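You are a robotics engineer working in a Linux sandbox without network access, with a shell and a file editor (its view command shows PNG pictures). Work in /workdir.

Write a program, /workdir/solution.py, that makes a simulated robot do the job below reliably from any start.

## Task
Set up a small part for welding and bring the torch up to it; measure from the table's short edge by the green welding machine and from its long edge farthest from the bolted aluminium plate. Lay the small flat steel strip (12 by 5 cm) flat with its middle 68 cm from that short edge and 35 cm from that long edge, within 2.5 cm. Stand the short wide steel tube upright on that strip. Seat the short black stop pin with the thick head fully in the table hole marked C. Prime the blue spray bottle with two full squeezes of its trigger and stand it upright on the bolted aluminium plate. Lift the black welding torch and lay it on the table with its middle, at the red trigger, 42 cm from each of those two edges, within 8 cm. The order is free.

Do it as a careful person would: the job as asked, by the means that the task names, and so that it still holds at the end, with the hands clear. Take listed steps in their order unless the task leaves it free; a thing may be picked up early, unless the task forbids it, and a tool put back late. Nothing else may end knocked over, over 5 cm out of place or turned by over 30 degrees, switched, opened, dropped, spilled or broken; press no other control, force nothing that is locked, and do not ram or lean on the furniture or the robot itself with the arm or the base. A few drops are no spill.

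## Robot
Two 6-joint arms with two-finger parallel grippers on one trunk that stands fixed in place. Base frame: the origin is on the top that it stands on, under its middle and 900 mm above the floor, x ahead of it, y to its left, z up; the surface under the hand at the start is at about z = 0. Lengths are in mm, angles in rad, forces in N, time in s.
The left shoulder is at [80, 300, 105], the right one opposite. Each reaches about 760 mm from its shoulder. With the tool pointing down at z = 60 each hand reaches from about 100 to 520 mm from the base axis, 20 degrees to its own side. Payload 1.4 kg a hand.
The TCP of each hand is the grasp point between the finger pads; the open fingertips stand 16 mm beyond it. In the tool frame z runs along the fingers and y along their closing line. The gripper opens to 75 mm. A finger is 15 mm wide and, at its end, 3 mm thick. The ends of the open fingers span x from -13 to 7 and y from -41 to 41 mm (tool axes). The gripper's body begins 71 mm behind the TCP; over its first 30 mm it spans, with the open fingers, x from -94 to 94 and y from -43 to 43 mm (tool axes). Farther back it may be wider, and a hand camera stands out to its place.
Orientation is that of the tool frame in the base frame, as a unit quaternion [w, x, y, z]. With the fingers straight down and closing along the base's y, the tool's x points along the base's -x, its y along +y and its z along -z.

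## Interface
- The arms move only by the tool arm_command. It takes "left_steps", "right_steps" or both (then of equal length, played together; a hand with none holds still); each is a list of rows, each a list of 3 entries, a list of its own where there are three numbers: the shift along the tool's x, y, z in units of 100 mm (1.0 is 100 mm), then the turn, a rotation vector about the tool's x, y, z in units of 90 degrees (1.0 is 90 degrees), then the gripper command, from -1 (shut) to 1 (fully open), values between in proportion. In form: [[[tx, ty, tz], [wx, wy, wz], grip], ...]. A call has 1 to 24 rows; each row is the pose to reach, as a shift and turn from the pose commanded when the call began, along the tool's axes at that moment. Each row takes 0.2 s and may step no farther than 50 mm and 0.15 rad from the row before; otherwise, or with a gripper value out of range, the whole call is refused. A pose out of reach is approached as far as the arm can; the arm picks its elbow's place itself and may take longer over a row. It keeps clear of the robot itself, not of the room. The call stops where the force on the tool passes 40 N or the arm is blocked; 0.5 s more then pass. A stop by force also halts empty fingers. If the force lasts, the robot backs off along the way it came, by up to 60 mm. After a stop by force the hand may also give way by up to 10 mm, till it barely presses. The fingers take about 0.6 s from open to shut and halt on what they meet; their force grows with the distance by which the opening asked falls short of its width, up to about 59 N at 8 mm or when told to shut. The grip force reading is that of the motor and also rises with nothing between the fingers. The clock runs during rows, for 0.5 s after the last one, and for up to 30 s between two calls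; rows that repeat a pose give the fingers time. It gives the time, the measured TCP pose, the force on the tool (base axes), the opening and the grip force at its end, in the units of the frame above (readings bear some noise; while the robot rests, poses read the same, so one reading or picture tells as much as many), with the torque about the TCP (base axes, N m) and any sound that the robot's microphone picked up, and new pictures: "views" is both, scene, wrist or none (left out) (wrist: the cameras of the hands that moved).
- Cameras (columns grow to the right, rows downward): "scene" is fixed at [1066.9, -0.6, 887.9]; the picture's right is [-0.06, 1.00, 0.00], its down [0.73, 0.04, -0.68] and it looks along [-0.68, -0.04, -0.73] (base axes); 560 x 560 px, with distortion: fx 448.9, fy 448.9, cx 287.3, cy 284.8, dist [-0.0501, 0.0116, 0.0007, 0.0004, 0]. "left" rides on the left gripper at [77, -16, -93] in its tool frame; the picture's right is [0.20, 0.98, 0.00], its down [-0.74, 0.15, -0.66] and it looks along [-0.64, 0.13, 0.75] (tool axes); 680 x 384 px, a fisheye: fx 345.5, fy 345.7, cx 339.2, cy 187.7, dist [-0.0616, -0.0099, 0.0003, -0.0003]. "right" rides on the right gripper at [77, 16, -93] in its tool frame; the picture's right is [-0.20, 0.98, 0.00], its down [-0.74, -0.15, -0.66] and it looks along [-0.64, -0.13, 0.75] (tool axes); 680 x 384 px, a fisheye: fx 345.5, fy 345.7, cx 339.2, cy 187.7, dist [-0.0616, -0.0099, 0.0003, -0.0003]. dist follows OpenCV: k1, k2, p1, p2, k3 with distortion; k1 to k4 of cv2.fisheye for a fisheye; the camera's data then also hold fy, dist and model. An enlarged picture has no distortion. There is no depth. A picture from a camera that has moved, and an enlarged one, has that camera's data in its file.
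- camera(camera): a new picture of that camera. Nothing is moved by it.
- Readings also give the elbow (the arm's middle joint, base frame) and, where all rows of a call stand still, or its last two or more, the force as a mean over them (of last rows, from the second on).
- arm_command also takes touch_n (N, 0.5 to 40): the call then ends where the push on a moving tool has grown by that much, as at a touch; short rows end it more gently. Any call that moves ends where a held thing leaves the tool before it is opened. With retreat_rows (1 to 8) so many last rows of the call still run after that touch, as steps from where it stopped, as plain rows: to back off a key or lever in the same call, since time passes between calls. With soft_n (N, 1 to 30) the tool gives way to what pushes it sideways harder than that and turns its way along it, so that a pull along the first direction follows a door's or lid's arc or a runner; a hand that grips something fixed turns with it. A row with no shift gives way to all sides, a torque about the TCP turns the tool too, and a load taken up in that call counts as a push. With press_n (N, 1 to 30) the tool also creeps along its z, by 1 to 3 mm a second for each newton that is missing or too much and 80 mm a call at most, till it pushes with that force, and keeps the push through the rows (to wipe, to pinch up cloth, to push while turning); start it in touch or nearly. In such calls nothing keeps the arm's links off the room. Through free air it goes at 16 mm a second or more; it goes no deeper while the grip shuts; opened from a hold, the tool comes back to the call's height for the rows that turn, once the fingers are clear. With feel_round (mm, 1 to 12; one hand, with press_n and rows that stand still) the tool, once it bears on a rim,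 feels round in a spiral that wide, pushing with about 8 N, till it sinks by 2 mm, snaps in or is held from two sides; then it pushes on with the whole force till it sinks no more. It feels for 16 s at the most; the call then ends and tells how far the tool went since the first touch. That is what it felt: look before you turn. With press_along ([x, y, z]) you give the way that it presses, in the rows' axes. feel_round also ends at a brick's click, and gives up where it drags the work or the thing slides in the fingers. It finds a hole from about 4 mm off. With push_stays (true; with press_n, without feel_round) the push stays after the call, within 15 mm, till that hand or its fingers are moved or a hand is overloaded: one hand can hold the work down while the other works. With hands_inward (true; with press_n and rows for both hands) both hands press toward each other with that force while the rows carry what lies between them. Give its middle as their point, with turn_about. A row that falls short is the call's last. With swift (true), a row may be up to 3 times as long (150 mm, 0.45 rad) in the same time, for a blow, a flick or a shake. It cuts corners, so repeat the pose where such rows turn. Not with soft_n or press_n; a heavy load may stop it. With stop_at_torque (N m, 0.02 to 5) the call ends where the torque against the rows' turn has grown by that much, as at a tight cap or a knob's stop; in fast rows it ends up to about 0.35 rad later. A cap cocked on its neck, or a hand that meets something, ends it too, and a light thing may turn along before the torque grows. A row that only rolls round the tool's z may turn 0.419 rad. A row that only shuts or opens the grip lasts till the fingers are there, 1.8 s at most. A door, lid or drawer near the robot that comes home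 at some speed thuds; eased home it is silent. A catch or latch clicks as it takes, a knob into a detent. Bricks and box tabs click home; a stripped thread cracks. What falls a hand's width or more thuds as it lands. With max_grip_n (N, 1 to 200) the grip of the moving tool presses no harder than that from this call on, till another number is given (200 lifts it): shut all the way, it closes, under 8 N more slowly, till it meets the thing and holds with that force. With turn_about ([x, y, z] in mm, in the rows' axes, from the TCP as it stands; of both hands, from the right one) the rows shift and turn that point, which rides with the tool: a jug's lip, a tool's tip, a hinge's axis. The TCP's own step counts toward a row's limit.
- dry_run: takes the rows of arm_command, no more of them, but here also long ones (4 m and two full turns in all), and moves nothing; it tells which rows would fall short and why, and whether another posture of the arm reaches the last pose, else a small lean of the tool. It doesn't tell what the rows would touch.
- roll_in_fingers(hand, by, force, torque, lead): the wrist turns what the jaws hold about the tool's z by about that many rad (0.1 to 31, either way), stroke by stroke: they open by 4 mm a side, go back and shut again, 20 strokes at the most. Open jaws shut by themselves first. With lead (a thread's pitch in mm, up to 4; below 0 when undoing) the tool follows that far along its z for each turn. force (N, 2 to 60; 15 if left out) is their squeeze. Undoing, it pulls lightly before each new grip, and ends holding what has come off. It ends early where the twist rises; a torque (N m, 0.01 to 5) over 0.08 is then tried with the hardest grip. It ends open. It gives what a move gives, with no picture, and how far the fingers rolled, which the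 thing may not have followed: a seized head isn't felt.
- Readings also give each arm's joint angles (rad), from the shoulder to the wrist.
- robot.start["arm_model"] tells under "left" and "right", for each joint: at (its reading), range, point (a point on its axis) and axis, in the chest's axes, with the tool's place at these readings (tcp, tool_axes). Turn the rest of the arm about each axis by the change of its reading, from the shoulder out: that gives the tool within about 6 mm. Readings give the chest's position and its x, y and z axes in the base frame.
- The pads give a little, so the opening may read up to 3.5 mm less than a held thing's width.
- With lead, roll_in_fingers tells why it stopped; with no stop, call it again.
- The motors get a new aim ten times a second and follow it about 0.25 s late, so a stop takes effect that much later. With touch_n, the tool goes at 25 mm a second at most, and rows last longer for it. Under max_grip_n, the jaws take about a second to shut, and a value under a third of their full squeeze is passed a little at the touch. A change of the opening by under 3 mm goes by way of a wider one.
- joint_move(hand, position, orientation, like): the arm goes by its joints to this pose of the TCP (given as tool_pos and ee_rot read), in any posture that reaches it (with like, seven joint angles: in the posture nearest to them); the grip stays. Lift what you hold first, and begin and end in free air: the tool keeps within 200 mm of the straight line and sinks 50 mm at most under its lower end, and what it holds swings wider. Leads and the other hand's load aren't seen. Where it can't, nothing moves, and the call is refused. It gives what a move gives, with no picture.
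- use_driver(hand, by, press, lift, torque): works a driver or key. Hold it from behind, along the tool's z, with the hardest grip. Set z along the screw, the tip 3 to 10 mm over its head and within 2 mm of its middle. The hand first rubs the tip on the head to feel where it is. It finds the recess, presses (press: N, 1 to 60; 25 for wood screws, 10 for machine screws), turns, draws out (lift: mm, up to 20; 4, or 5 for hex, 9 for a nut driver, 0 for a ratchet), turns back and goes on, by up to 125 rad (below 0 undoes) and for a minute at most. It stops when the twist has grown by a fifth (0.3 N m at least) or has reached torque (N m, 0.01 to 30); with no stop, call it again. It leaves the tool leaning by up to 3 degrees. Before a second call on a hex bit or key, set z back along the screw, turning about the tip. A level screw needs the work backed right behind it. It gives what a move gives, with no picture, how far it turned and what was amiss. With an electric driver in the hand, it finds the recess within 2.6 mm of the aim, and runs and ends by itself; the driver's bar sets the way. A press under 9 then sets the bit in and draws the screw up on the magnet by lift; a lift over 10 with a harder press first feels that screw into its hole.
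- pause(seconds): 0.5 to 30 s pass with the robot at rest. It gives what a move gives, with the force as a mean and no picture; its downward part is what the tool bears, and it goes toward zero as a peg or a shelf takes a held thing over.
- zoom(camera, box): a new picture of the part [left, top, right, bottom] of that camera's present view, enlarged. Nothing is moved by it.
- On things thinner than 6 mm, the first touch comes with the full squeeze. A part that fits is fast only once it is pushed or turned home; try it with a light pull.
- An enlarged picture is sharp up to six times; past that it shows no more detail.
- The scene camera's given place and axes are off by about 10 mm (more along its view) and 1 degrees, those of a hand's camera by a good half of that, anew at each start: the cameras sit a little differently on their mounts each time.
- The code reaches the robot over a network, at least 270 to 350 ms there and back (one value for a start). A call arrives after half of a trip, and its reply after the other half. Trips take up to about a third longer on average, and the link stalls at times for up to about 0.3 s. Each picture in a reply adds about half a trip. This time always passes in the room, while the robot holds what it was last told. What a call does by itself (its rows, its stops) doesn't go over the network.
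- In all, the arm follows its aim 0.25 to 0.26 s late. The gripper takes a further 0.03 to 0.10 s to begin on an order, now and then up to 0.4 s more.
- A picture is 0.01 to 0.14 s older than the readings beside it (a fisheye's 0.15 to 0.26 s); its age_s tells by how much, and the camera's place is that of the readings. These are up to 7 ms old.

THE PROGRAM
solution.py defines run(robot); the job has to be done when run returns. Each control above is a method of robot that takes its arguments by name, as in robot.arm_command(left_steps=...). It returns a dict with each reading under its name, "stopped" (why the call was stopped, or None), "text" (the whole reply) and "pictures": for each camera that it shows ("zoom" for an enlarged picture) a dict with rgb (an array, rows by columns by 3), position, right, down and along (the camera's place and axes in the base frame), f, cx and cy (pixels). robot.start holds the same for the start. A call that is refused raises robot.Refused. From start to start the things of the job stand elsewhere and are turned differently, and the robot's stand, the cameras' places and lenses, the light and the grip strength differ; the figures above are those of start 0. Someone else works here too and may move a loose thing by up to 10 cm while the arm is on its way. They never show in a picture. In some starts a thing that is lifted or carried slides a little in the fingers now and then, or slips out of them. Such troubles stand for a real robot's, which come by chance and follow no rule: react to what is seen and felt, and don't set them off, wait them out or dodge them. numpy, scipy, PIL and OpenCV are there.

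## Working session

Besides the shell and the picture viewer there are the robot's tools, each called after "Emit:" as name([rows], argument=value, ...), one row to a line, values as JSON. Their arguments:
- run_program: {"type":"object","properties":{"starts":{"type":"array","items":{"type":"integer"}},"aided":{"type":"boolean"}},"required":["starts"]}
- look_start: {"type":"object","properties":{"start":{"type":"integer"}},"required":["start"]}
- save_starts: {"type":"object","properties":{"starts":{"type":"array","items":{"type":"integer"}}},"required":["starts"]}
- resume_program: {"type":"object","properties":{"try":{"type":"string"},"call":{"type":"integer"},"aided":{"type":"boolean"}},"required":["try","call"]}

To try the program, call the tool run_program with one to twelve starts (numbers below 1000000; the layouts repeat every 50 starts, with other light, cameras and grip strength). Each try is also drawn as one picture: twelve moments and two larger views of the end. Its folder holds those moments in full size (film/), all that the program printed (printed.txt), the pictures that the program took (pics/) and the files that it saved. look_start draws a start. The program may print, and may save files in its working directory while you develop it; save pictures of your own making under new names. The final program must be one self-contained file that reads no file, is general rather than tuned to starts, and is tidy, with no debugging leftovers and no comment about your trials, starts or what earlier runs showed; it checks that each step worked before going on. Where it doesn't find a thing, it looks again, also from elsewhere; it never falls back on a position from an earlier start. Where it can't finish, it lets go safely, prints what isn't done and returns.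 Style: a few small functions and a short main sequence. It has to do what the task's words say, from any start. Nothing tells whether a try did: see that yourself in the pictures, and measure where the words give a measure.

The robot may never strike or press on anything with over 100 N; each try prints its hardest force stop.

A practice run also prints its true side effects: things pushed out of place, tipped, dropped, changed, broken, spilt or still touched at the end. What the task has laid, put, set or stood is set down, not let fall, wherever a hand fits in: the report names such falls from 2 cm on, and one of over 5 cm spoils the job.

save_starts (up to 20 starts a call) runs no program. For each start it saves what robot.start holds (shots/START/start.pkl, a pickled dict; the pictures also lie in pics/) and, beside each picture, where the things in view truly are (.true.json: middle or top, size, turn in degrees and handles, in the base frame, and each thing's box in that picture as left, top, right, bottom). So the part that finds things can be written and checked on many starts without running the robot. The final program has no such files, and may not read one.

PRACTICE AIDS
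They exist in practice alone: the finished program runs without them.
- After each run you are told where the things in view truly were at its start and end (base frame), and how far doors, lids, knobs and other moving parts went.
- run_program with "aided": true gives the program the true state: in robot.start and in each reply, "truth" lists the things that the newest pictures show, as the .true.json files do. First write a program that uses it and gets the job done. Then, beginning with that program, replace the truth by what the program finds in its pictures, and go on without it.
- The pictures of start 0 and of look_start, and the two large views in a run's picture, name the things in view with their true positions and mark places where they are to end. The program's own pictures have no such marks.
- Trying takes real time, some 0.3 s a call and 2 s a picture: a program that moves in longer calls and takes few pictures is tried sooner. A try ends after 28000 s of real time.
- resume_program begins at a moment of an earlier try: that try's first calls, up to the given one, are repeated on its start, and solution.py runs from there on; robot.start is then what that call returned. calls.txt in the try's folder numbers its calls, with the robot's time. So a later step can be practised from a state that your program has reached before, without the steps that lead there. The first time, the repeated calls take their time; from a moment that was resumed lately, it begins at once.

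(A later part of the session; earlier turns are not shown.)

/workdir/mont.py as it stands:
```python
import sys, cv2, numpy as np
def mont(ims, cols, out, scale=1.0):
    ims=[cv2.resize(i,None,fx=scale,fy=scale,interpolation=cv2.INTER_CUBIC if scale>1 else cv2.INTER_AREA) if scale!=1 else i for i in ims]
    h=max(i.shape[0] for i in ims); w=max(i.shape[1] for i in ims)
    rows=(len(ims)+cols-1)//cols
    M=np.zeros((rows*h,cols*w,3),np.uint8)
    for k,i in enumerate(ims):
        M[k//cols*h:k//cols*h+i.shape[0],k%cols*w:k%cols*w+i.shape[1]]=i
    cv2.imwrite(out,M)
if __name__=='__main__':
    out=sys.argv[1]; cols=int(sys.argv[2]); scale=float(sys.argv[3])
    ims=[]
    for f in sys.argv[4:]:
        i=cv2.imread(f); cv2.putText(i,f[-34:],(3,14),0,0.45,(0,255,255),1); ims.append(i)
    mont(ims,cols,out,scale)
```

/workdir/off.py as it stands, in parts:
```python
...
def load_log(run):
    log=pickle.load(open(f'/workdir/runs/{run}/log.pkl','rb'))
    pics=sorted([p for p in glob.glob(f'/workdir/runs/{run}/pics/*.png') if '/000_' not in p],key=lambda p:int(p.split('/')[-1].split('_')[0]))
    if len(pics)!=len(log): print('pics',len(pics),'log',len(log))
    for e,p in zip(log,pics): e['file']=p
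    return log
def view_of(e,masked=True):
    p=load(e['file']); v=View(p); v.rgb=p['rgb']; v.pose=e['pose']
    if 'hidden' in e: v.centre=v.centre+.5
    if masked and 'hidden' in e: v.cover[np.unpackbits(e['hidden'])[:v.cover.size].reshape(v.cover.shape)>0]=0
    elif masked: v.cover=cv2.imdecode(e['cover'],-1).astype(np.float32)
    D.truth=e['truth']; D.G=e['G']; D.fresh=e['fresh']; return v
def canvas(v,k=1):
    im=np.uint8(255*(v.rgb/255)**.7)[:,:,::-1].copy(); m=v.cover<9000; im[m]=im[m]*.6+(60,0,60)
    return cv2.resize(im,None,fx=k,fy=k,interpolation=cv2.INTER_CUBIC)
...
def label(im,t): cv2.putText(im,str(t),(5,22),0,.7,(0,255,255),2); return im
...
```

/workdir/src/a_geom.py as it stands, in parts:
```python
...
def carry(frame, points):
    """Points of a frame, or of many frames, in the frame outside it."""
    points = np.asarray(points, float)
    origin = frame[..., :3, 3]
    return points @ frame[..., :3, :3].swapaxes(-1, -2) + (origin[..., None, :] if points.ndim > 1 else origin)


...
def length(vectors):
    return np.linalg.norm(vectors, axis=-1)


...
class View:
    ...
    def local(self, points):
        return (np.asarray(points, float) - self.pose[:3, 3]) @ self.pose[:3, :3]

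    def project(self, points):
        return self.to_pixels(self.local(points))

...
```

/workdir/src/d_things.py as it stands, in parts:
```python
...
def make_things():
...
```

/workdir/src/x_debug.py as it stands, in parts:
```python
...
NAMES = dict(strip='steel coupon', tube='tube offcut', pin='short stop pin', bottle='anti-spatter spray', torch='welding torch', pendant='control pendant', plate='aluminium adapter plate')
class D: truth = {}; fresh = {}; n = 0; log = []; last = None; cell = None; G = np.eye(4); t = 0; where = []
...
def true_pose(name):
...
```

```bash
cd /workdir; grep -v '^ *$' runs/022_start25/printed.txt | grep -v "'survey'\|'look_over'\|route via" | cut -c1-220 | head -60; echo; grep -v '^ *$' runs/022_start16/printed.txt | grep -v "'survey'\|'look_over'\|route via" | cut -c1-220 | head -60; cat src/x_debug.py; cat t_show.py t_crop.py
```

```text
origin error [-6.3 -3.1  0. ]
#27 133s green 0.0000
#30 146s green 0.0176
#31 154s survey: plate [-0.2 -0.   0. ] yaw 0.0 tilt None C [-0. -0.  0.] welder 1 [-0. -0.  0.] cpu 144
#32 154s grip bottle left w 30.5 o 48 heading -41 lean 1.50 margin 6 end [572.9   7.3  13. ] -135 worth 17
#34 163s bearing True
#37 171s ['take_bearing'] bottle found 0.75 [1.5 0.5 0.5] yaw -0.5 tilt 0 
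#37 171s took bearing True [-1.3  0.4  0.2]
#41 177s ['take_bearing'] bottle found 0.76 [1.4 0.5 0.5] yaw -0.4 tilt 0 
#41 177s took bearing True [-2.8 -1.9  0.7]
#45 183s ['take_bearing'] bottle found 0.75 [2.  0.6 0.5] yaw -0.6 tilt 0 
#45 183s took bearing True [0.8 0.4 0.2]
#46 187s shut 31.4
#49 189s held bottle 31.3 0.66 [-0.2  1.9  2.2] yaw -0.9 tilt 5 est tilt 5.8 tcp [  0.7  -3.5 147. ]
#53 203s held bottle 31.3 0.74 [5.7 0.1 4.5] yaw 0.6 tilt 3 est tilt 3.2 tcp [  2.2 -11.8 139. ]
#57 220s pressed 7 [581.   -1.   17.6] [0.1, -0.3, 0.2]
#62 225s ['take_bearing'] bottle found 0.80 [1.2 0.6 0.5] yaw -0.6 tilt 0 
#62 225s took bearing True [ 2.9 -2.8  1.9]
#66 239s bearing True
#69 247s ['take_bearing'] bottle found 0.80 [1.3 0.6 0.5] yaw -0.6 tilt 0 
#69 247s took bearing True [0.2 1.2 2.6]
#73 252s ['take_bearing'] bottle found 0.80 [1.3 0.7 0.5] yaw -0.6 tilt 0 
#73 252s took bearing True [1.7 1.3 0.7]
#80 261s ['take_bearing'] bottle found 0.77 [0.9 0.3 0.5] yaw -0.4 tilt 0 
#80 261s took bearing True [-1.  -4.1 -0.2]
   #84 stop: stopped in row 2 (left hand): the held thing left the tool; the comman []
   #84 heard click
   #85 stop: stopped in row 2 (left hand): the held thing left the tool; the comman []
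#86 270s shut 44.8
#87 271s shut 44.7
#92 278s squeeze True
#94 278s ['take_bearing'] bottle found 0.78 [1.4 0.3 0.5] yaw -0.5 tilt 0 searched
#94 278s took bearing True [ 1.5  3.  -0.3]
#101 292s shut 32.3
#102 293s shut 32.3
#107 299s squeeze False
#111 302s ['take_bearing'] bottle LOST 0.06 [ 45.4 -16.7   0.5] yaw -17.5 tilt 22 searched
#111 302s took bearing False [0. 0. 0.]
#111 302s ['locate'] bottle LOST 0.08 [ 45.4 -16.7   0.5] yaw -17.5 tilt 22 searched
Looking again: the bottle is not where it was
#134 443s survey: plate [-0.2 -0.   0. ] yaw 0.0 tilt None C [-0. -0.  0.] welder 1 [-0. -0.  0.] cpu 487
#149 546s survey: plate [-0.2 -0.   0. ] yaw 0.0 tilt None C [-0. -0.  0.] welder 1 [-0. -0.  0.] cpu 660
#165 644s survey: plate [-0.2 -0.   0. ] yaw 0.0 tilt None C [-0. -0.  0.] welder 1 [-0. -0.  0.] cpu 859
Looking again: the bottle or its place is not to be seen
#181 740s survey: plate [-0.2 -0.   0. ] yaw 0.0 tilt None C [-0. -0.  0.] welder 1 [-0. -0.  0.] cpu 1056
#196 837s survey: plate [-0.2 -0.   0. ] yaw 0.0 tilt None C [-0. -0.  0.] welder 1 [-0. -0.  0.] cpu 1276
#211 933s survey: plate [-0.2 -0.   0. ] yaw 0.0 tilt None C [-0. -0.  0.] welder 1 [-0. -0.  0.] cpu 1491
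Looking again: the bottle or its place is not to be seen
#227 1029s survey: plate [-0.2 -0.   0. ] yaw 0.0 tilt None C [-0. -0.  0.] welder 1 [-0. -0.  0.] cpu 1695
#243 1126s survey: plate [-0.2 -0.   0. ] yaw 0.0 tilt None C [-0. -0.  0.] welder 1 [-0. -0.  0.] cpu 1885
#260 1226s survey: plate [-0.2 -0.   0. ] yaw 0.0 tilt None C [-0. -0.  0.] welder 1 [-0. -0.  0.] cpu 2030
Looking again: the bottle or its place is not to be seen
#276 1323s survey: plate [-0.2 -0.   0. ] yaw 0.0 tilt None C [-0. -0.  0.] welder 1 [-0. -0.  0.] cpu 2231
#291 1420s survey: plate [-0.2 -0.   0. ] yaw 0.0 tilt None C [-0. -0.  0.] welder 1 [-0. -0.  0.] cpu 2454
#306 1522s survey: plate [-0.2 -0.   0. ] yaw 0.0 tilt None C [-0. -0.  0.] welder 1 [-0. -0.  0.] cpu 2668
Looking again: the bottle or its place is not to be seen
#322 1620s survey: plate [-0.2 -0.   0. ] yaw 0.0 tilt None C [-0. -0.  0.] welder 1 [-0. -0.  0.] cpu 2865
#337 1717s survey: plate [-0.2 -0.   0. ] yaw 0.0 tilt None C [-0. -0.  0.] welder 1 [-0. -0.  0.] cpu 3086
#352 1813s survey: plate [-0.2 -0.   0. ] yaw 0.0 tilt None C [-0. -0.  0.] welder 1 [-0. -0.  0.] cpu 3261
#353 1813s grip strip right w 50 o 70 heading -270 lean 0.00 margin 4 end [250. -30.   0.] 105 worth 10

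origin error [-10.1   0.5   0. ]
#25 127s green 0.0000
#29 140s green 0.0290
#30 147s survey: plate [-0.2 -0.   0. ] yaw 0.0 tilt None C None welder 1 [-0. -0.  0.] cpu 140
#32 147s grip bottle left w 30.5 o 48 heading -68 lean 1.50 margin 6 end [572.9   7.4  13. ] -150 worth 17
#34 156s bearing True
#37 164s ['take_bearing'] bottle found 0.74 [ 1.6 -0.1  0.5] yaw -0.4 tilt 0 
#37 164s took bearing True [-0.5 -0.  -2.4]
#42 171s ['take_bearing'] bottle found 0.72 [ 1.8 -0.1  0.5] yaw -0.1 tilt 0 
#42 171s took bearing True [0.7 0.2 0.5]
#46 177s ['take_bearing'] bottle found 0.75 [ 1.4 -0.3  0.5] yaw 0.3 tilt 0 
#46 177s took bearing True [-0.8  1.1 -0.1]
#47 181s shut 31.1
#50 183s held bottle 31.1 0.81 [0.6 1.  2.7] yaw -0.6 tilt 5 est tilt 3.4 tcp [  0.5  -2.5 144.6]
#54 200s held bottle 31.1 0.79 [2.7 1.4 1.7] yaw -0.6 tilt 1 est tilt 1.3 tcp [  0.   -5.6 142.1]
#58 216s pressed 7 [580.7   1.9  13.5] [0.2, 0.4, 0.1]
#63 220s ['take_bearing'] bottle found 0.79 [1.  0.5 0.5] yaw -1.3 tilt 0 
#63 220s took bearing True [-1.1 -3.9  2.2]
#66 233s bearing True
#69 242s ['take_bearing'] bottle found 0.80 [1.1 0.5 0.5] yaw -1.3 tilt 0 
#69 242s took bearing True [-0.1  1.  -1.5]
#73 247s ['take_bearing'] bottle found 0.78 [0.9 0.7 0.5] yaw -0.3 tilt 0 
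#73 247s took bearing True [-0.3  0.3  0.1]
#77 252s ['take_bearing'] bottle found 0.73 [0.4 0.7 0.5] yaw -1.5 tilt 0 
#77 252s took bearing True [ 0.  -1.1  1.1]
   #83 stop: stopped in row 2 (left hand): the held thing left the tool; the comman []
   #83 heard click
#85 265s shut 46.0
#86 266s shut 46.0
#91 273s squeeze True
#93 273s ['take_bearing'] bottle found 0.73 [ 7.4  0.6 -1.5] yaw 2.1 tilt 3 
#93 273s took bearing True [ 0.7  0.7 -8.8]
   #99 stop: stopped in row 2 (left hand): the held thing left the tool; the comman []
   #99 heard click
#101 286s shut 49.7
#102 287s shut 49.5
#107 294s squeeze True
#109 294s ['take_bearing'] bottle found 0.72 [12.7  0.3 -2.5] yaw 5.7 tilt 6 
#109 294s took bearing False [0. 0. 0.]
#109 294s ['locate'] bottle found 0.50 [ 7.5 -0.6 -2.5] yaw -5.6 tilt 6 searched
#114 319s ['take_bearing'] bottle LOST 0.07 [27.5 -9.6  0.5] yaw 20.4 tilt 0 searched
#114 319s took bearing False [0. 0. 0.]
#114 319s ['locate'] bottle found 0.48 [ 6.  -2.3  0.5] yaw 4.8 tilt 0 searched
#116 355s grip strip right w 50 o 70 heading 90 lean 0.00 margin 10 end [250. -30.   0.] 105 worth 10
#120 362s ['locate'] strip found 0.87 [ 0.3  0.2 -0. ] yaw -0.0 tilt 0 
#125 370s ['locate'] strip found 0.86 [ 0.3  0.2 -0. ] yaw -0.1 tilt 0 
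#129 377s ['locate'] strip found 0.85 [ 0.2 -0.2 -0. ] yaw -0.4 tilt 0 
#130 381s shut 49.6
#133 382s held strip 49.6 0.81 [-0.2  0.1  0.1] yaw -0.6 tilt 0 est tilt 0.2 tcp [ 0.8  0.4 16.1]
#137 389s held strip 49.6 0.75 [-0.3  0.5 -0.3] yaw 0.5 tilt 0 est tilt 0.7 tcp [ 0.6  0.1 16. ]
#139 396s pressed 7 [250.3 -30.1  -0.4] [1.9, 0.8, 4.8]
#144 400s ['locate'] strip found 0.84 [-0.   0.3  0. ] yaw -0.3 tilt 0 
#146 408s grip tube right w 38 o 64 heading 90 lean 0.00 margin 13 end [250.  -29.7   6. ] 0 worth 5
#150 419s ['locate'] tube found 0.68 [ 0.2 -0.1  0. ] yaw 0.0 tilt 0 
#154 425s ['locate'] tube found 0.61 [-0.3  0.5  0. ] yaw 0.0 tilt 0 
#159 432s ['locate'] tube found 0.51 [-0.7  1.6  0. ] yaw 0.0 tilt 0 searched
#161 449s shut 36.8
#164 451s held tube 36.8 0.53 [-0.4  0.4  0.2] yaw 0.0 tilt 0 est tilt 0.2 tcp [ 0.1  0.5 22.9]
#165 461s FORCED DROP tube 38.65692136156663
Looking again: dropped on purpose


# ================= development only
import pickle, time, traceback, functools
np.set_printoptions(precision=1, suppress=True, linewidth=200)
NAMES = dict(strip='steel coupon', tube='tube offcut', pin='short stop pin', bottle='anti-spatter spray', torch='welding torch', pendant='control pendant', plate='aluminium adapter plate')
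class D: truth = {}; fresh = {}; n = 0; log = []; last = None; cell = None; G = np.eye(4); t = 0; where = []
def gd(a, b):
    g = gap(a, b); return np.r_[g[:3], np.degrees(g[3:])]
def watch(robot):
    def take(r):
        D.fresh = {t['name']: t for t in r.get('truth') or []}; D.truth.update(D.fresh); D.last = r; D.t = r.get('t', D.t)
    take(robot.start)
    for name in ('arm_command', 'camera', 'zoom', 'pause', 'dry_run'):
        def call(_f=getattr(robot, name), _name=name, **kw):
            r = _f(**kw); D.n += 1; take(r)
            for c, p in (r.get('pictures') or {}).items(): p['call'] = D.n
            if _name == 'dry_run' and 'short' in r['text']: print('   #%d dry:' % D.n, r['text'][:130])
            if _name == 'arm_command':
                if r['stopped'] or any('out of reach' in k for k in r): print('   #%d stop:' % D.n, str(r['stopped'])[:70], [(k, r[k]) for k in r if 'reach' in k])
                for k in r:
                    if 'sound' in k or 'heard' in k or 'feel' in k or 'felt' in k: print('   #%d' % D.n, k, r[k])
            return r
        setattr(robot, name, call)
def true_pose(name):
    t = D.truth.get(NAMES[name])
    if not t: return None
    c = np.array(t.get('centre', t.get('top'))); yaw = np.radians(t['yaw'])
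    if name == 'strip': F = upright(c[0], c[1], c[2] - 3, yaw + np.pi / 2)
    if name == 'tube': F = upright(c[0], c[1], c[2] - 15)
    if name == 'pin': F = upright(c[0], c[1], c[2] - 32)
    if name == 'bottle': F = upright(c[0], c[1], c[2] - 112.5, yaw + np.pi) @ pose((-8.5, 0, 0))
    if name == 'torch': F = upright(c[0], c[1], c[2] - 17, yaw + np.radians(135)) @ upright(-64.4, 31.6, 0, -0.014)
    if name == 'pendant': F = upright(c[0] - 11, c[1], 0, yaw + np.pi / 2)
    if name == 'plate': F = upright(c[0] - 10, c[1] - 9, 0)
    return D.G @ F
def off(thing, frame=None):
    T = true_pose(thing.name); frame = thing.pose if frame is None else frame
    if T is None or frame is None: return 'no truth'
    y = (yaw_of(frame) - yaw_of(T) + thing.period / 2) % thing.period - thing.period / 2 if thing.period else 0
    return '%s yaw %.1f tilt %s%s' % (carry(frame, thing.middle) - carry(T, thing.middle), np.degrees(y), D.truth[NAMES[thing.name]].get('tilt'), '' if NAMES[thing.name] in D.fresh else ' (old)')
def anchor(cell):
    D.cell = cell
    if 'welding table' in D.truth:
        C = np.array([331.8, -187.4 + D.truth['welding table']['top'][1] + 10, 0])
        nodes = [PITCH * np.array([i, j, 0]) for i in range(-20, 20) for j in range(-20, 20) if (i + j) % 2 == 0]
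        D.G = pose(min(nodes, key=lambda n: length(n - C - cell.origin)) - C); D.dy = C[1] + 187.4
        print('origin error', cell.origin - D.G[:3, 3])
def after(owner, name, say):
    f = getattr(owner, name) if isinstance(owner, type) else owner[name]
    @functools.wraps(f)
    def g(*a, **k):
        D.where.append(name)
        try: r = f(*a, **k)
        finally: D.where.pop()
        say(r, *a, **k); return r
    setattr(owner, name, g) if isinstance(owner, type) else owner.__setitem__(name, g)
def keep(view, cell, *a):
    D.views = D.views[-3:] + [view]
    D.log.append(dict(call=D.n, where=list(D.where), pose=view.pose, cover=cv2.imencode('.png', view.cover.astype(np.uint16))[1], reg=view.doubt is not None, G=D.G, truth=dict(D.truth), fresh=list(D.fresh),
                      hand=getattr(a[0], 'name', None), origin=cell.origin, things={n: t.pose for n, t in cell.things.items()},
                      hands={h.name: dict(tool=h.tool(), opening=h.opening, load=h.load and h.load.name, hold=h.hold, n=len(h.sightings), errors=h.errors, joints=h.joints, foot=h.foot, mount=h.mount) for h in cell.hands}))
    pickle.dump(D.log, open('log.pkl', 'wb'))
after(Cell, 'hand_view', keep); after(Cell, 'scene_view', keep)
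def P(*a): print('#%d %.0fs' % (D.n, D.t), *a, flush=True)
def say_grip(r, cell, thing, ends):
    if 'movable_if' in D.where: return
    if r is None: return P('grip', thing.name, 'NONE')
    hand, grip, tool = r; T = thing.pose @ tool; z = T[:3, 2]; m = end_worths(cell, hand, thing, tool, grip.opening, ends, room_at(cell, thing, ends)); end = ends[m.argmax()]
    P('grip', thing.name, hand.name, 'w', grip.width, 'o', grip.opening, 'heading %.0f lean %.2f' % (np.degrees(yaw_of(T[:, [1, 0]]) - np.pi / 2), np.arccos(min(1, -z[2]))),
      'margin %.0f' % worth(cell, hand, (thing.pose @ grip.skew @ tool)[None], grip.opening)[0], 'end', carry(inv(D.G), end[:3, 3]), '%.0f worth %.0f' % (np.degrees(yaw_of(end)), m.max()))
def say_spot(r, cell, thing, views, *a):
    P(D.where[-1:], thing.name, 'found' if r else 'LOST', '' if thing.pose is None else '%.2f %s%s' % (support(thing, thing.pose, unhidden(cell, thing, views)), off(thing), '' if thing.stands() else ' LYING'), 'searched' * D.searched); D.searched = 0
def say_held(r, cell, hand):
    h = inv(hand.hold); P('held', hand.load.name, hand.opening, '%.2f' % support(hand.load, hand.held(), D.views[-2:]), off(hand.load, hand.held()), 'est tilt %.1f' % np.degrees(np.arccos(min(1, hand.held()[2, 2]))), 'tcp', h[:3, 3])
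def say_survey(r, cell, *a):
    P('survey: plate', off(cell.things['plate']), 'C', None if cell.hole_c is None else carry(inv(D.G), cell.hole_c) - (331.8, -187.4 + D.dy, 0), 'welder', cell.welder_side,
      cell.measurable() and carry(inv(D.G), measured(cell, *STRIP_PLACE)) - (250, -80 + D.dy, 0), 'cpu %.0f' % time.process_time())
G_ = globals(); D.searched = 0; D.views = []; D.dy = 0
after(G_, 'choose_grip', say_grip)
after(G_, 'route', lambda r, *a: len(r) > 1 and P('route via', len(r) - 1))
after(G_, 'search', lambda *a: setattr(D, 'searched', 1))
after(G_, 'spot', say_spot); after(G_, 'locate_held', say_held); after(G_, 'look_over', say_survey); after(G_, 'survey', lambda *a: None)
after(G_, 'take_bearing', lambda r, c, t, h, near, far: P('took bearing', r, gap(near.pose, h.tool() @ nudged(h.mount, h.errors[15:]))[:3]))
for n_ in ('locate', 'put_down', 'learn_near', 'find_welder', 'movable_if'): after(G_, n_, lambda *a, **k: None)
after(G_, 'squeeze', lambda r, *a: P('squeeze', r))
after(Hand, 'press', lambda r, h, f, *a: P('pressed', f, h.load and carry(inv(D.G), h.held()[:3, 3]), D.last[h.name + '_contact_force']))
after(Hand, 'play', lambda r, h, *a, **k: h.asked == 0 and not h.load and P('shut', h.opening))
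def say_look(v, h):
    if 'learn_near' in D.where: P('bearing', v.doubt is not None)
after(Hand, 'look', say_look); after(G_, 'green_share', lambda r, v: P('green %.4f' % r))
after(Cell, '__init__', lambda r, cell, robot: anchor(cell))
"""t_show.py RUN THING calls... : the views at these calls with truth (green) and the next logged estimate (red)"""
from off import *
run,name=sys.argv[1:3]; calls=[int(a) for a in sys.argv[3:]]
log=load_log(run); T=make_things()[name]; ims=[]
for i,e in enumerate(log):
    if e['call'] in calls:
        v=view_of(e); im=canvas(v); F=true_pose(name); draw(im,v,T,F)
        j=i+1+(e['hand'] is not None); E=log[min(j,len(log)-1)]['things'][name]
        if E is not None: draw(im,v,T,E,1,(0,0,255))
        im=label(im,'%d true %.2f est %.2f'%(e['call'],support(T,F,[v]),support(T,E,[v]) if E is not None else 0))
        ims.append(cv2.resize(im,None,fx=500/im.shape[0],fy=500/im.shape[0],interpolation=cv2.INTER_AREA))
rows=[np.hstack(ims[i:i+2]) for i in range(0,len(ims),2)]; W=max(r.shape[1] for r in rows)
cv2.imwrite('viz/a.png',np.vstack([np.pad(r,((0,0),(0,W-r.shape[1]),(0,0))) for r in rows]))
from off import *
run=sys.argv[1]; name=sys.argv[2]; a,b=int(sys.argv[3]),int(sys.argv[4])
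log=load_log(run); T=make_things()[name]; ims=[]
D.truth=log[-1]['truth']
for i,e in enumerate(log):
    if a<=e['call']<=b:
        v=view_of(e)
        if NAMES[name] not in D.truth: continue
        F=true_pose(name); c=v.project(carry(F,T.middle))
        if not np.isfinite(c).all() or not (0<c[0]<v.rgb.shape[1] and 0<c[1]<v.rgb.shape[0]): print(e['call'],'out'); continue
        s=v.focus[0]/length(v.local(carry(F,T.middle)))*(T.radius+30)
        k=150/s; im=canvas(v,k); draw(im,v,T,F,k)
        im=np.pad(im,((200,200),(200,200),(0,0))); x,y=(c*k+200).astype(int); im=im[y-160:y+160,x-160:x+160].copy()
        ims.append(label(im,'%d %s %.2f'%(e['call'],e['hand'],support(T,F,[v]))))
while len(ims)%4: ims.append(ims[0]*0)
cv2.imwrite('viz/a.png',np.vstack([np.hstack(ims[i:i+4]) for i in range(0,len(ims),4)]))
```

```bash
cd /workdir; cat > t_x.py <<'EOF'
from off import *
run=sys.argv[1]; calls=[int(a) for a in sys.argv[2:]]
log=load_log(run); T=make_things()['bottle']; ims=[]
for i,e in enumerate(log):
    if e['call'] in calls:
        v=view_of(e); D.truth=e['truth']
        if e['hand'] is None:
            c=v.project(carry(true_pose('bottle'),(0,0,130))); s=v.focus[0]/length(v.local(carry(true_pose('bottle'),T.middle)))*150
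            k=220/s; im=canvas(v,k); im=np.pad(im,((300,300),(300,300),(0,0))); x,y=(c*k+300).astype(int); im=im[y-220:y+220,x-220:x+220].copy()
        else:
            im=canvas(v); im=im[:,120:560]; im=cv2.resize(im,(440,440))
        ims.append(label(im,'%d %s'%(e['call'],e['truth'][NAMES['bottle']].get('tilt'))))
        print(e['call'],{k:v for k,v in e['truth'][NAMES['bottle']].items() if k not in('box','name','size')})
while len(ims)%4: ims.append(ims[0]*0)
cv2.imwrite('viz/a.png',np.vstack([np.hstack(ims[i:i+4]) for i in range(0,len(ims),4)]))
EOF
python t_x.py 022_start23 96 97 111 112 125 126 133 134
```

```text
96 {'centre': [576.0, -80.0, 125.0], 'yaw': -91.0, 'tilt': 0, 'foot_top_z': [13.0, 238.0]}
97 {'centre': [576.0, -80.0, 125.0], 'yaw': -91.0, 'tilt': 0, 'foot_top_z': [13.0, 238.0]}
111 {'centre': [580.0, -72.0, 127.0], 'yaw': -95.0, 'tilt': 3, 'foot_top_z': [12.0, 242.0]}
112 {'centre': [580.0, -72.0, 127.0], 'yaw': -95.0, 'tilt': 3, 'foot_top_z': [12.0, 242.0]}
125 {'centre': [584.0, -69.0, 128.0], 'yaw': -95.0, 'tilt': 6, 'foot_top_z': [11.0, 246.0]}
126 {'centre': [584.0, -69.0, 128.0], 'yaw': -95.0, 'tilt': 6, 'foot_top_z': [11.0, 246.0]}
133 {'centre': [546.0, -61.0, 127.0], 'yaw': -89.0, 'tilt': 15, 'foot_top_z': [11.0, 243.0]}
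134 {'centre': [546.0, -61.0, 127.0], 'yaw': -89.0, 'tilt': 15, 'foot_top_z': [11.0, 243.0]}
```

View /workdir/viz/a.png

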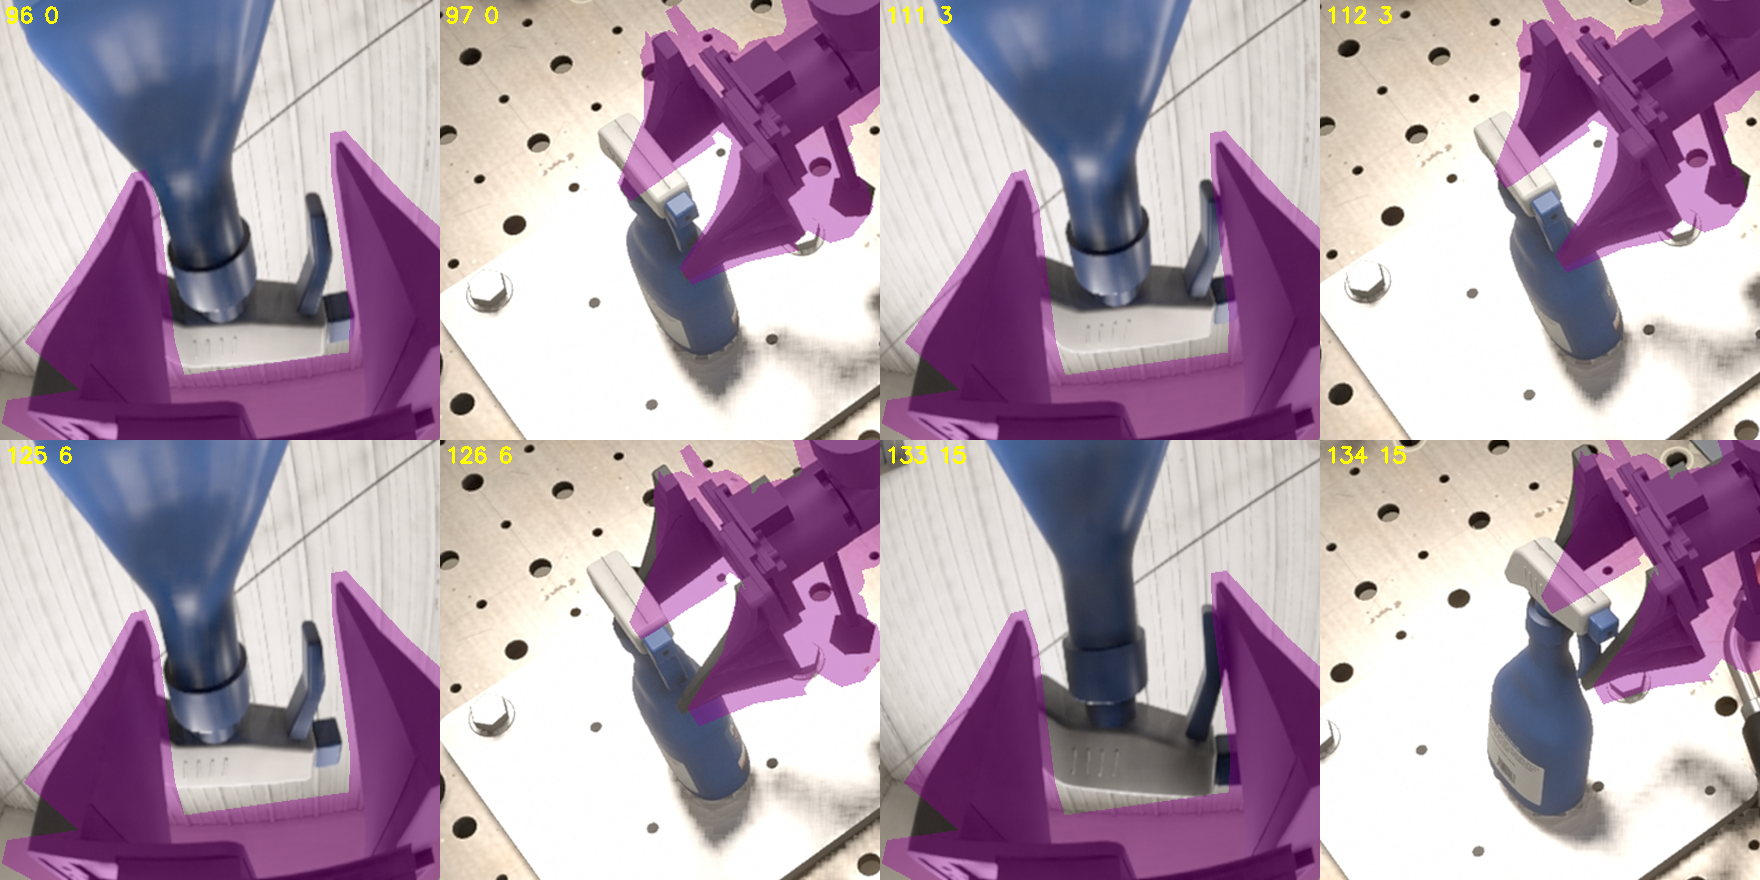

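```bash
cd /workdir; python t_x.py 022_start25 79 80 93 94 110 111; python - <<'EOF'
from off import *
for run,a,b in (('022_start25',65,112),('022_start23',84,135),('022_start16',66,115)):
    log=load_log(run)
    for e in log:
        if a<=e['call']<=b and e['hand']:
            D.truth=e['truth']; F=true_pose('bottle'); h=e['hands'][e['hand']]
            T=inv(F)@h['tool']
            print(run,e['call'],'tool in bottle',T[:3,3],'z',T[:3,2].round(2).tolist(),'y',T[:3,1].round(2).tolist(),'err',h['errors'][:3], 'reg',e['reg'])
EOF
```

```text
79 {'centre': [568.0, 0.0, 125.0], 'yaw': 43.0, 'tilt': 0, 'foot_top_z': [13.0, 238.0]}
80 {'centre': [568.0, 0.0, 125.0], 'yaw': 43.0, 'tilt': 0, 'foot_top_z': [13.0, 238.0]}
93 {'centre': [550.0, -22.0, 125.0], 'yaw': 50.0, 'tilt': 0, 'foot_top_z': [13.0, 238.0]}
94 {'centre': [550.0, -22.0, 125.0], 'yaw': 50.0, 'tilt': 0, 'foot_top_z': [13.0, 238.0]}
110 {'centre': [506.0, -5.0, 125.0], 'yaw': 66.0, 'tilt': 22, 'foot_top_z': [9.0, 240.0]}
111 {'centre': [506.0, -5.0, 125.0], 'yaw': 67.0, 'tilt': 22, 'foot_top_z': [9.0, 240.0]}
022_start25 66 tool in bottle [  4.5 -74.  200.1] z [0.02, 0.99, -0.12] y [-0.08, 0.12, 0.99] err [14.9  1.6  1.5] reg True
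022_start25 68 tool in bottle [  5.8 -42.  161. ] z [0.01, 0.99, -0.12] y [-1.0, 0.01, 0.02] err [14.9  1.6  1.5] reg False
022_start25 72 tool in bottle [  6.5 -14.7 156.1] z [0.01, 0.99, -0.12] y [-1.0, 0.01, -0.0] err [14.9  1.6  1.5] reg False
022_start25 79 tool in bottle [  6.   22.4 151.3] z [0.01, 0.99, -0.12] y [-1.0, 0.01, -0.0] err [14.9  1.6  1.5] reg False
022_start25 93 tool in bottle [-19.2  22.9 152.4] z [0.12, 0.99, -0.12] y [-0.99, 0.12, 0.01] err [14.9  1.6  1.5] reg False
022_start25 110 tool in bottle [ -3.    4.9 154.6] z [0.28, 0.95, -0.14] y [-0.96, 0.29, 0.0] err [14.9  1.6  1.5] reg False
022_start23 84 tool in bottle [ -3.7  72.9 161.8] z [-0.01, -0.99, -0.13] y [-0.17, -0.13, 0.98] err [-4.9  2.2 -5.8] reg True
022_start23 86 tool in bottle [  0.7  45.4 160.9] z [-0.01, -0.99, -0.11] y [1.0, -0.01, 0.02] err [-4.9  2.2 -5.8] reg False
022_start23 91 tool in bottle [  0.8  17.6 155.9] z [-0.01, -0.99, -0.12] y [1.0, -0.01, -0.0] err [-4.9  2.2 -5.8] reg False
022_start23 96 tool in bottle [ -0.1 -19.5 149.9] z [-0.02, -0.99, -0.12] y [1.0, -0.02, -0.0] err [-4.9  2.2 -5.8] reg False
022_start23 111 tool in bottle [ -7.8 -17.1 151. ] z [0.05, -0.99, -0.12] y [1.0, 0.05, -0.01] err [-4.9  2.2 -5.8] reg False
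022_start23 125 tool in bottle [  3.7 -14.1 148. ] z [0.02, -0.99, -0.12] y [1.0, 0.01, 0.01] err [-4.9  2.2 -5.8] reg False
022_start23 133 tool in bottle [  1.9   8.9 151. ] z [-0.17, -0.98, -0.14] y [0.99, -0.17, -0.02] err [-4.9  2.2 -5.8] reg False
022_start16 66 tool in bottle [ -3.4 -77.8 204.5] z [0.02, 0.99, -0.12] y [0.17, -0.13, -0.98] err [  8.   -1.9 -10.3] reg True
022_start16 68 tool in bottle [ -0.8 -46.7 157. ] z [0.03, 0.99, -0.12] y [-1.0, 0.02, -0.02] err [  8.   -1.9 -10.3] reg False
022_start16 72 tool in bottle [ -0.5 -17.6 155.9] z [0.02, 0.99, -0.12] y [-1.0, 0.02, 0.01] err [  8.   -1.9 -10.3] reg False
022_start16 76 tool in bottle [  0.9  19.7 151. ] z [0.01, 0.99, -0.12] y [-1.0, 0.01, 0.0] err [  8.   -1.9 -10.3] reg False
022_start16 92 tool in bottle [-10.3  18.5 148.5] z [0.1, 0.99, -0.12] y [-1.0, 0.1, -0.01] err [  8.   -1.9 -10.3] reg False
022_start16 108 tool in bottle [-10.8  19.6 146.1] z [0.01, 0.99, -0.13] y [-1.0, 0.0, -0.01] err [  8.   -1.9 -10.3] reg False
022_start16 113 tool in bottle [ -8.2 -30.6 160.8] z [-0.36, 0.93, -0.12] y [-0.93, -0.36, -0.0] err [  8.   -1.9 -10.3] reg False
```

```bash
cd /workdir; python - <<'EOF'
from off import *
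for run,a,b in (('022_start25',65,112),('022_start23',84,135),('022_start16',66,115),('022_start13',60,130)):
    log=load_log(run)
    for e in log:
        if a<=e['call']<=b and e['hand']:
            D.truth=e['truth']; D.G=e['G']; F=true_pose('bottle'); h=e['hands'][e['hand']]
            T=inv(F)@h['tool']
            print(run,e['call'],'tool in bottle',T[:3,3],'z',T[:3,2].round(2).tolist(),'y',T[:3,1].round(2).tolist(),'joints',h['joints'].round(2).tolist(), 'reg',e['reg'], e['truth'][NAMES['bottle']]['centre'])
EOF
```

```text
022_start25 66 tool in bottle [  11.7 -101.2  200.1] z [0.02, 0.99, -0.12] y [-0.08, 0.12, 0.99] joints [-0.43, 0.0, 2.3, -0.65, 0.41, 1.5] reg True [568.0, 0.0, 125.0]
022_start25 68 tool in bottle [ 13.  -69.2 161. ] z [0.01, 0.99, -0.12] y [-1.0, 0.01, 0.02] joints [-0.37, 0.18, 2.1, -0.62, 0.47, 0.04] reg False [568.0, 0.0, 125.0]
022_start25 72 tool in bottle [ 13.7 -41.9 156.1] z [0.01, 0.99, -0.12] y [-1.0, 0.01, -0.0] joints [-0.4, 0.28, 2.0, -0.63, 0.44, 0.01] reg False [568.0, 0.0, 125.0]
022_start25 79 tool in bottle [ 13.2  -4.8 151.3] z [0.01, 0.99, -0.12] y [-1.0, 0.01, -0.0] joints [-0.44, 0.4, 1.85, -0.6, 0.4, 0.01] reg False [568.0, 0.0, 125.0]
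022_start25 93 tool in bottle [-15.3  -4.9 152.4] z [0.12, 0.99, -0.12] y [-0.99, 0.12, 0.01] joints [-0.44, 0.4, 1.86, -0.61, 0.38, 0.01] reg False [550.0, -22.0, 125.0]
022_start25 110 tool in bottle [ -7.  -22.9 154.6] z [0.28, 0.95, -0.14] y [-0.96, 0.29, 0.0] joints [-0.53, 0.13, 2.18, -0.64, 0.18, -0.01] reg False [506.0, -5.0, 125.0]
022_start23 84 tool in bottle [ 12.1  97.3 161.8] z [-0.01, -0.99, -0.13] y [-0.17, -0.13, 0.98] joints [0.67, 0.09, 2.43, -0.83, 0.7, 1.83] reg True [576.0, -80.0, 125.0]
022_start23 86 tool in bottle [ 16.5  69.8 160.9] z [-0.01, -0.99, -0.11] y [1.0, -0.01, 0.02] joints [0.71, 0.18, 2.11, -0.62, 0.73, 0.1] reg False [576.0, -80.0, 125.0]
022_start23 91 tool in bottle [ 16.6  41.9 155.9] z [-0.01, -0.99, -0.12] y [1.0, -0.01, -0.0] joints [0.65, 0.26, 2.02, -0.61, 0.67, 0.08] reg False [576.0, -80.0, 125.0]
022_start23 96 tool in bottle [ 16.1   4.6 149.9] z [-0.02, -0.99, -0.12] y [1.0, -0.02, -0.0] joints [0.59, 0.37, 1.9, -0.6, 0.6, 0.06] reg False [576.0, -80.0, 125.0]
022_start23 111 tool in bottle [  6.7   8.  151. ] z [0.05, -0.99, -0.12] y [1.0, 0.05, -0.01] joints [0.59, 0.36, 1.91, -0.61, 0.6, 0.06] reg False [580.0, -72.0, 127.0]
022_start23 125 tool in bottle [ 18.2  11.1 148. ] z [0.02, -0.99, -0.12] y [1.0, 0.01, 0.01] joints [0.6, 0.4, 1.82, -0.55, 0.65, 0.08] reg False [584.0, -69.0, 128.0]
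022_start23 133 tool in bottle [ 18.9  32.4 151. ] z [-0.17, -0.98, -0.14] y [0.99, -0.17, -0.02] joints [0.73, 0.28, 1.95, -0.5, 0.86, 0.12] reg False [546.0, -61.0, 127.0]
022_start16 66 tool in bottle [   9.7 -102.7  204.5] z [0.02, 0.99, -0.12] y [0.17, -0.13, -0.98] joints [-0.1, 0.37, 1.88, -0.45, 0.97, -1.61] reg True [566.0, 1.0, 125.0]
022_start16 68 tool in bottle [ 12.4 -71.6 157. ] z [0.03, 0.99, -0.12] y [-1.0, 0.02, -0.02] joints [-0.24, 0.33, 1.93, -0.5, 0.84, 0.08] reg False [566.0, 1.0, 125.0]
022_start16 72 tool in bottle [ 12.6 -42.5 155.9] z [0.02, 0.99, -0.12] y [-1.0, 0.02, 0.01] joints [-0.29, 0.4, 1.84, -0.5, 0.78, 0.09] reg False [566.0, 1.0, 125.0]
022_start16 76 tool in bottle [ 14.   -5.2 151. ] z [0.01, 0.99, -0.12] y [-1.0, 0.01, 0.0] joints [-0.35, 0.49, 1.72, -0.48, 0.71, 0.06] reg False [566.0, 1.0, 125.0]
022_start16 92 tool in bottle [  1.1  -7.3 148.5] z [0.1, 0.99, -0.12] y [-1.0, 0.1, -0.01] joints [-0.35, 0.5, 1.72, -0.47, 0.74, 0.06] reg False [555.0, -8.0, 127.0]
022_start16 108 tool in bottle [ -0.3  -6.5 146.1] z [0.01, 0.99, -0.13] y [-1.0, 0.0, -0.01] joints [-0.41, 0.44, 1.77, -0.49, 0.55, 0.03] reg False [549.0, -18.0, 128.0]
022_start16 113 tool in bottle [ 12.6 -49.5 160.8] z [-0.36, 0.93, -0.12] y [-0.93, -0.36, -0.0] joints [-0.31, 0.28, 1.96, -0.5, 0.72, 0.06] reg False [529.0, -9.0, 125.0]
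022_start13 61 tool in bottle [-12.   -3.1 210.5] z [-0.85, 0.01, -0.53] y [0.01, -1.0, -0.03] joints [0.4, 0.41, 1.14, 0.56, 0.12, 0.09] reg False [554.0, -104.0, 148.0]
022_start13 68 tool in bottle [ 43.8  -0.1 251.1] z [-0.9, -0.0, -0.43] y [-0.0, -1.0, 0.01] joints [0.43, 0.19, 1.45, 0.37, 0.12, 0.11] reg False [570.0, -89.0, 125.0]
022_start13 74 tool in bottle [   9.8 -106.4  191. ] z [-0.02, 1.0, -0.03] y [0.18, -0.02, -0.98] joints [-0.23, 0.73, 1.49, -0.55, 1.07, -1.65] reg True [570.0, -89.0, 125.0]
022_start13 76 tool in bottle [ 16.5 -70.4 150.9] z [0.02, 1.0, -0.02] y [-1.0, 0.02, -0.01] joints [-0.34, 0.65, 1.58, -0.59, 1.0, 0.07] reg False [570.0, -89.0, 125.0]
022_start13 80 tool in bottle [ 14.3 -43.8 151.7] z [-0.01, 1.0, -0.02] y [-1.0, -0.01, 0.0] joints [-0.39, 0.7, 1.49, -0.54, 0.91, 0.09] reg False [570.0, -89.0, 125.0]
022_start13 86 tool in bottle [ 14.8  -5.2 149.5] z [-0.01, 1.0, -0.02] y [-1.0, -0.01, -0.0] joints [-0.45, 0.8, 1.32, -0.47, 0.86, 0.08] reg False [570.0, -89.0, 125.0]
022_start13 103 tool in bottle [  3.5  -5.8 150.8] z [-0.02, 1.0, -0.02] y [-1.0, -0.02, 0.01] joints [-0.45, 0.79, 1.35, -0.5, 0.85, 0.08] reg False [560.0, -93.0, 126.0]
022_start13 117 tool in bottle [ -4.5  -1.8 148.2] z [-0.07, 1.0, -0.01] y [-1.0, -0.07, 0.01] joints [-0.47, 0.76, 1.4, -0.53, 0.82, 0.07] reg False [545.0, -95.0, 130.0]
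022_start13 124 tool in bottle [321.3 222.9 130.2] z [-0.1, 0.0, -1.0] y [-0.06, -1.0, 0.0] joints [-0.06, -0.26, 1.95, 1.34, -0.06, -0.07] reg True [531.0, -53.0, 127.0]
022_start13 125 tool in bottle [ -0.2 -23.8 146.1] z [-0.2, 0.98, -0.03] y [-0.98, -0.2, -0.01] joints [-0.37, 0.6, 1.67, -0.61, 0.9, 0.07] reg False [531.0, -53.0, 127.0]
```

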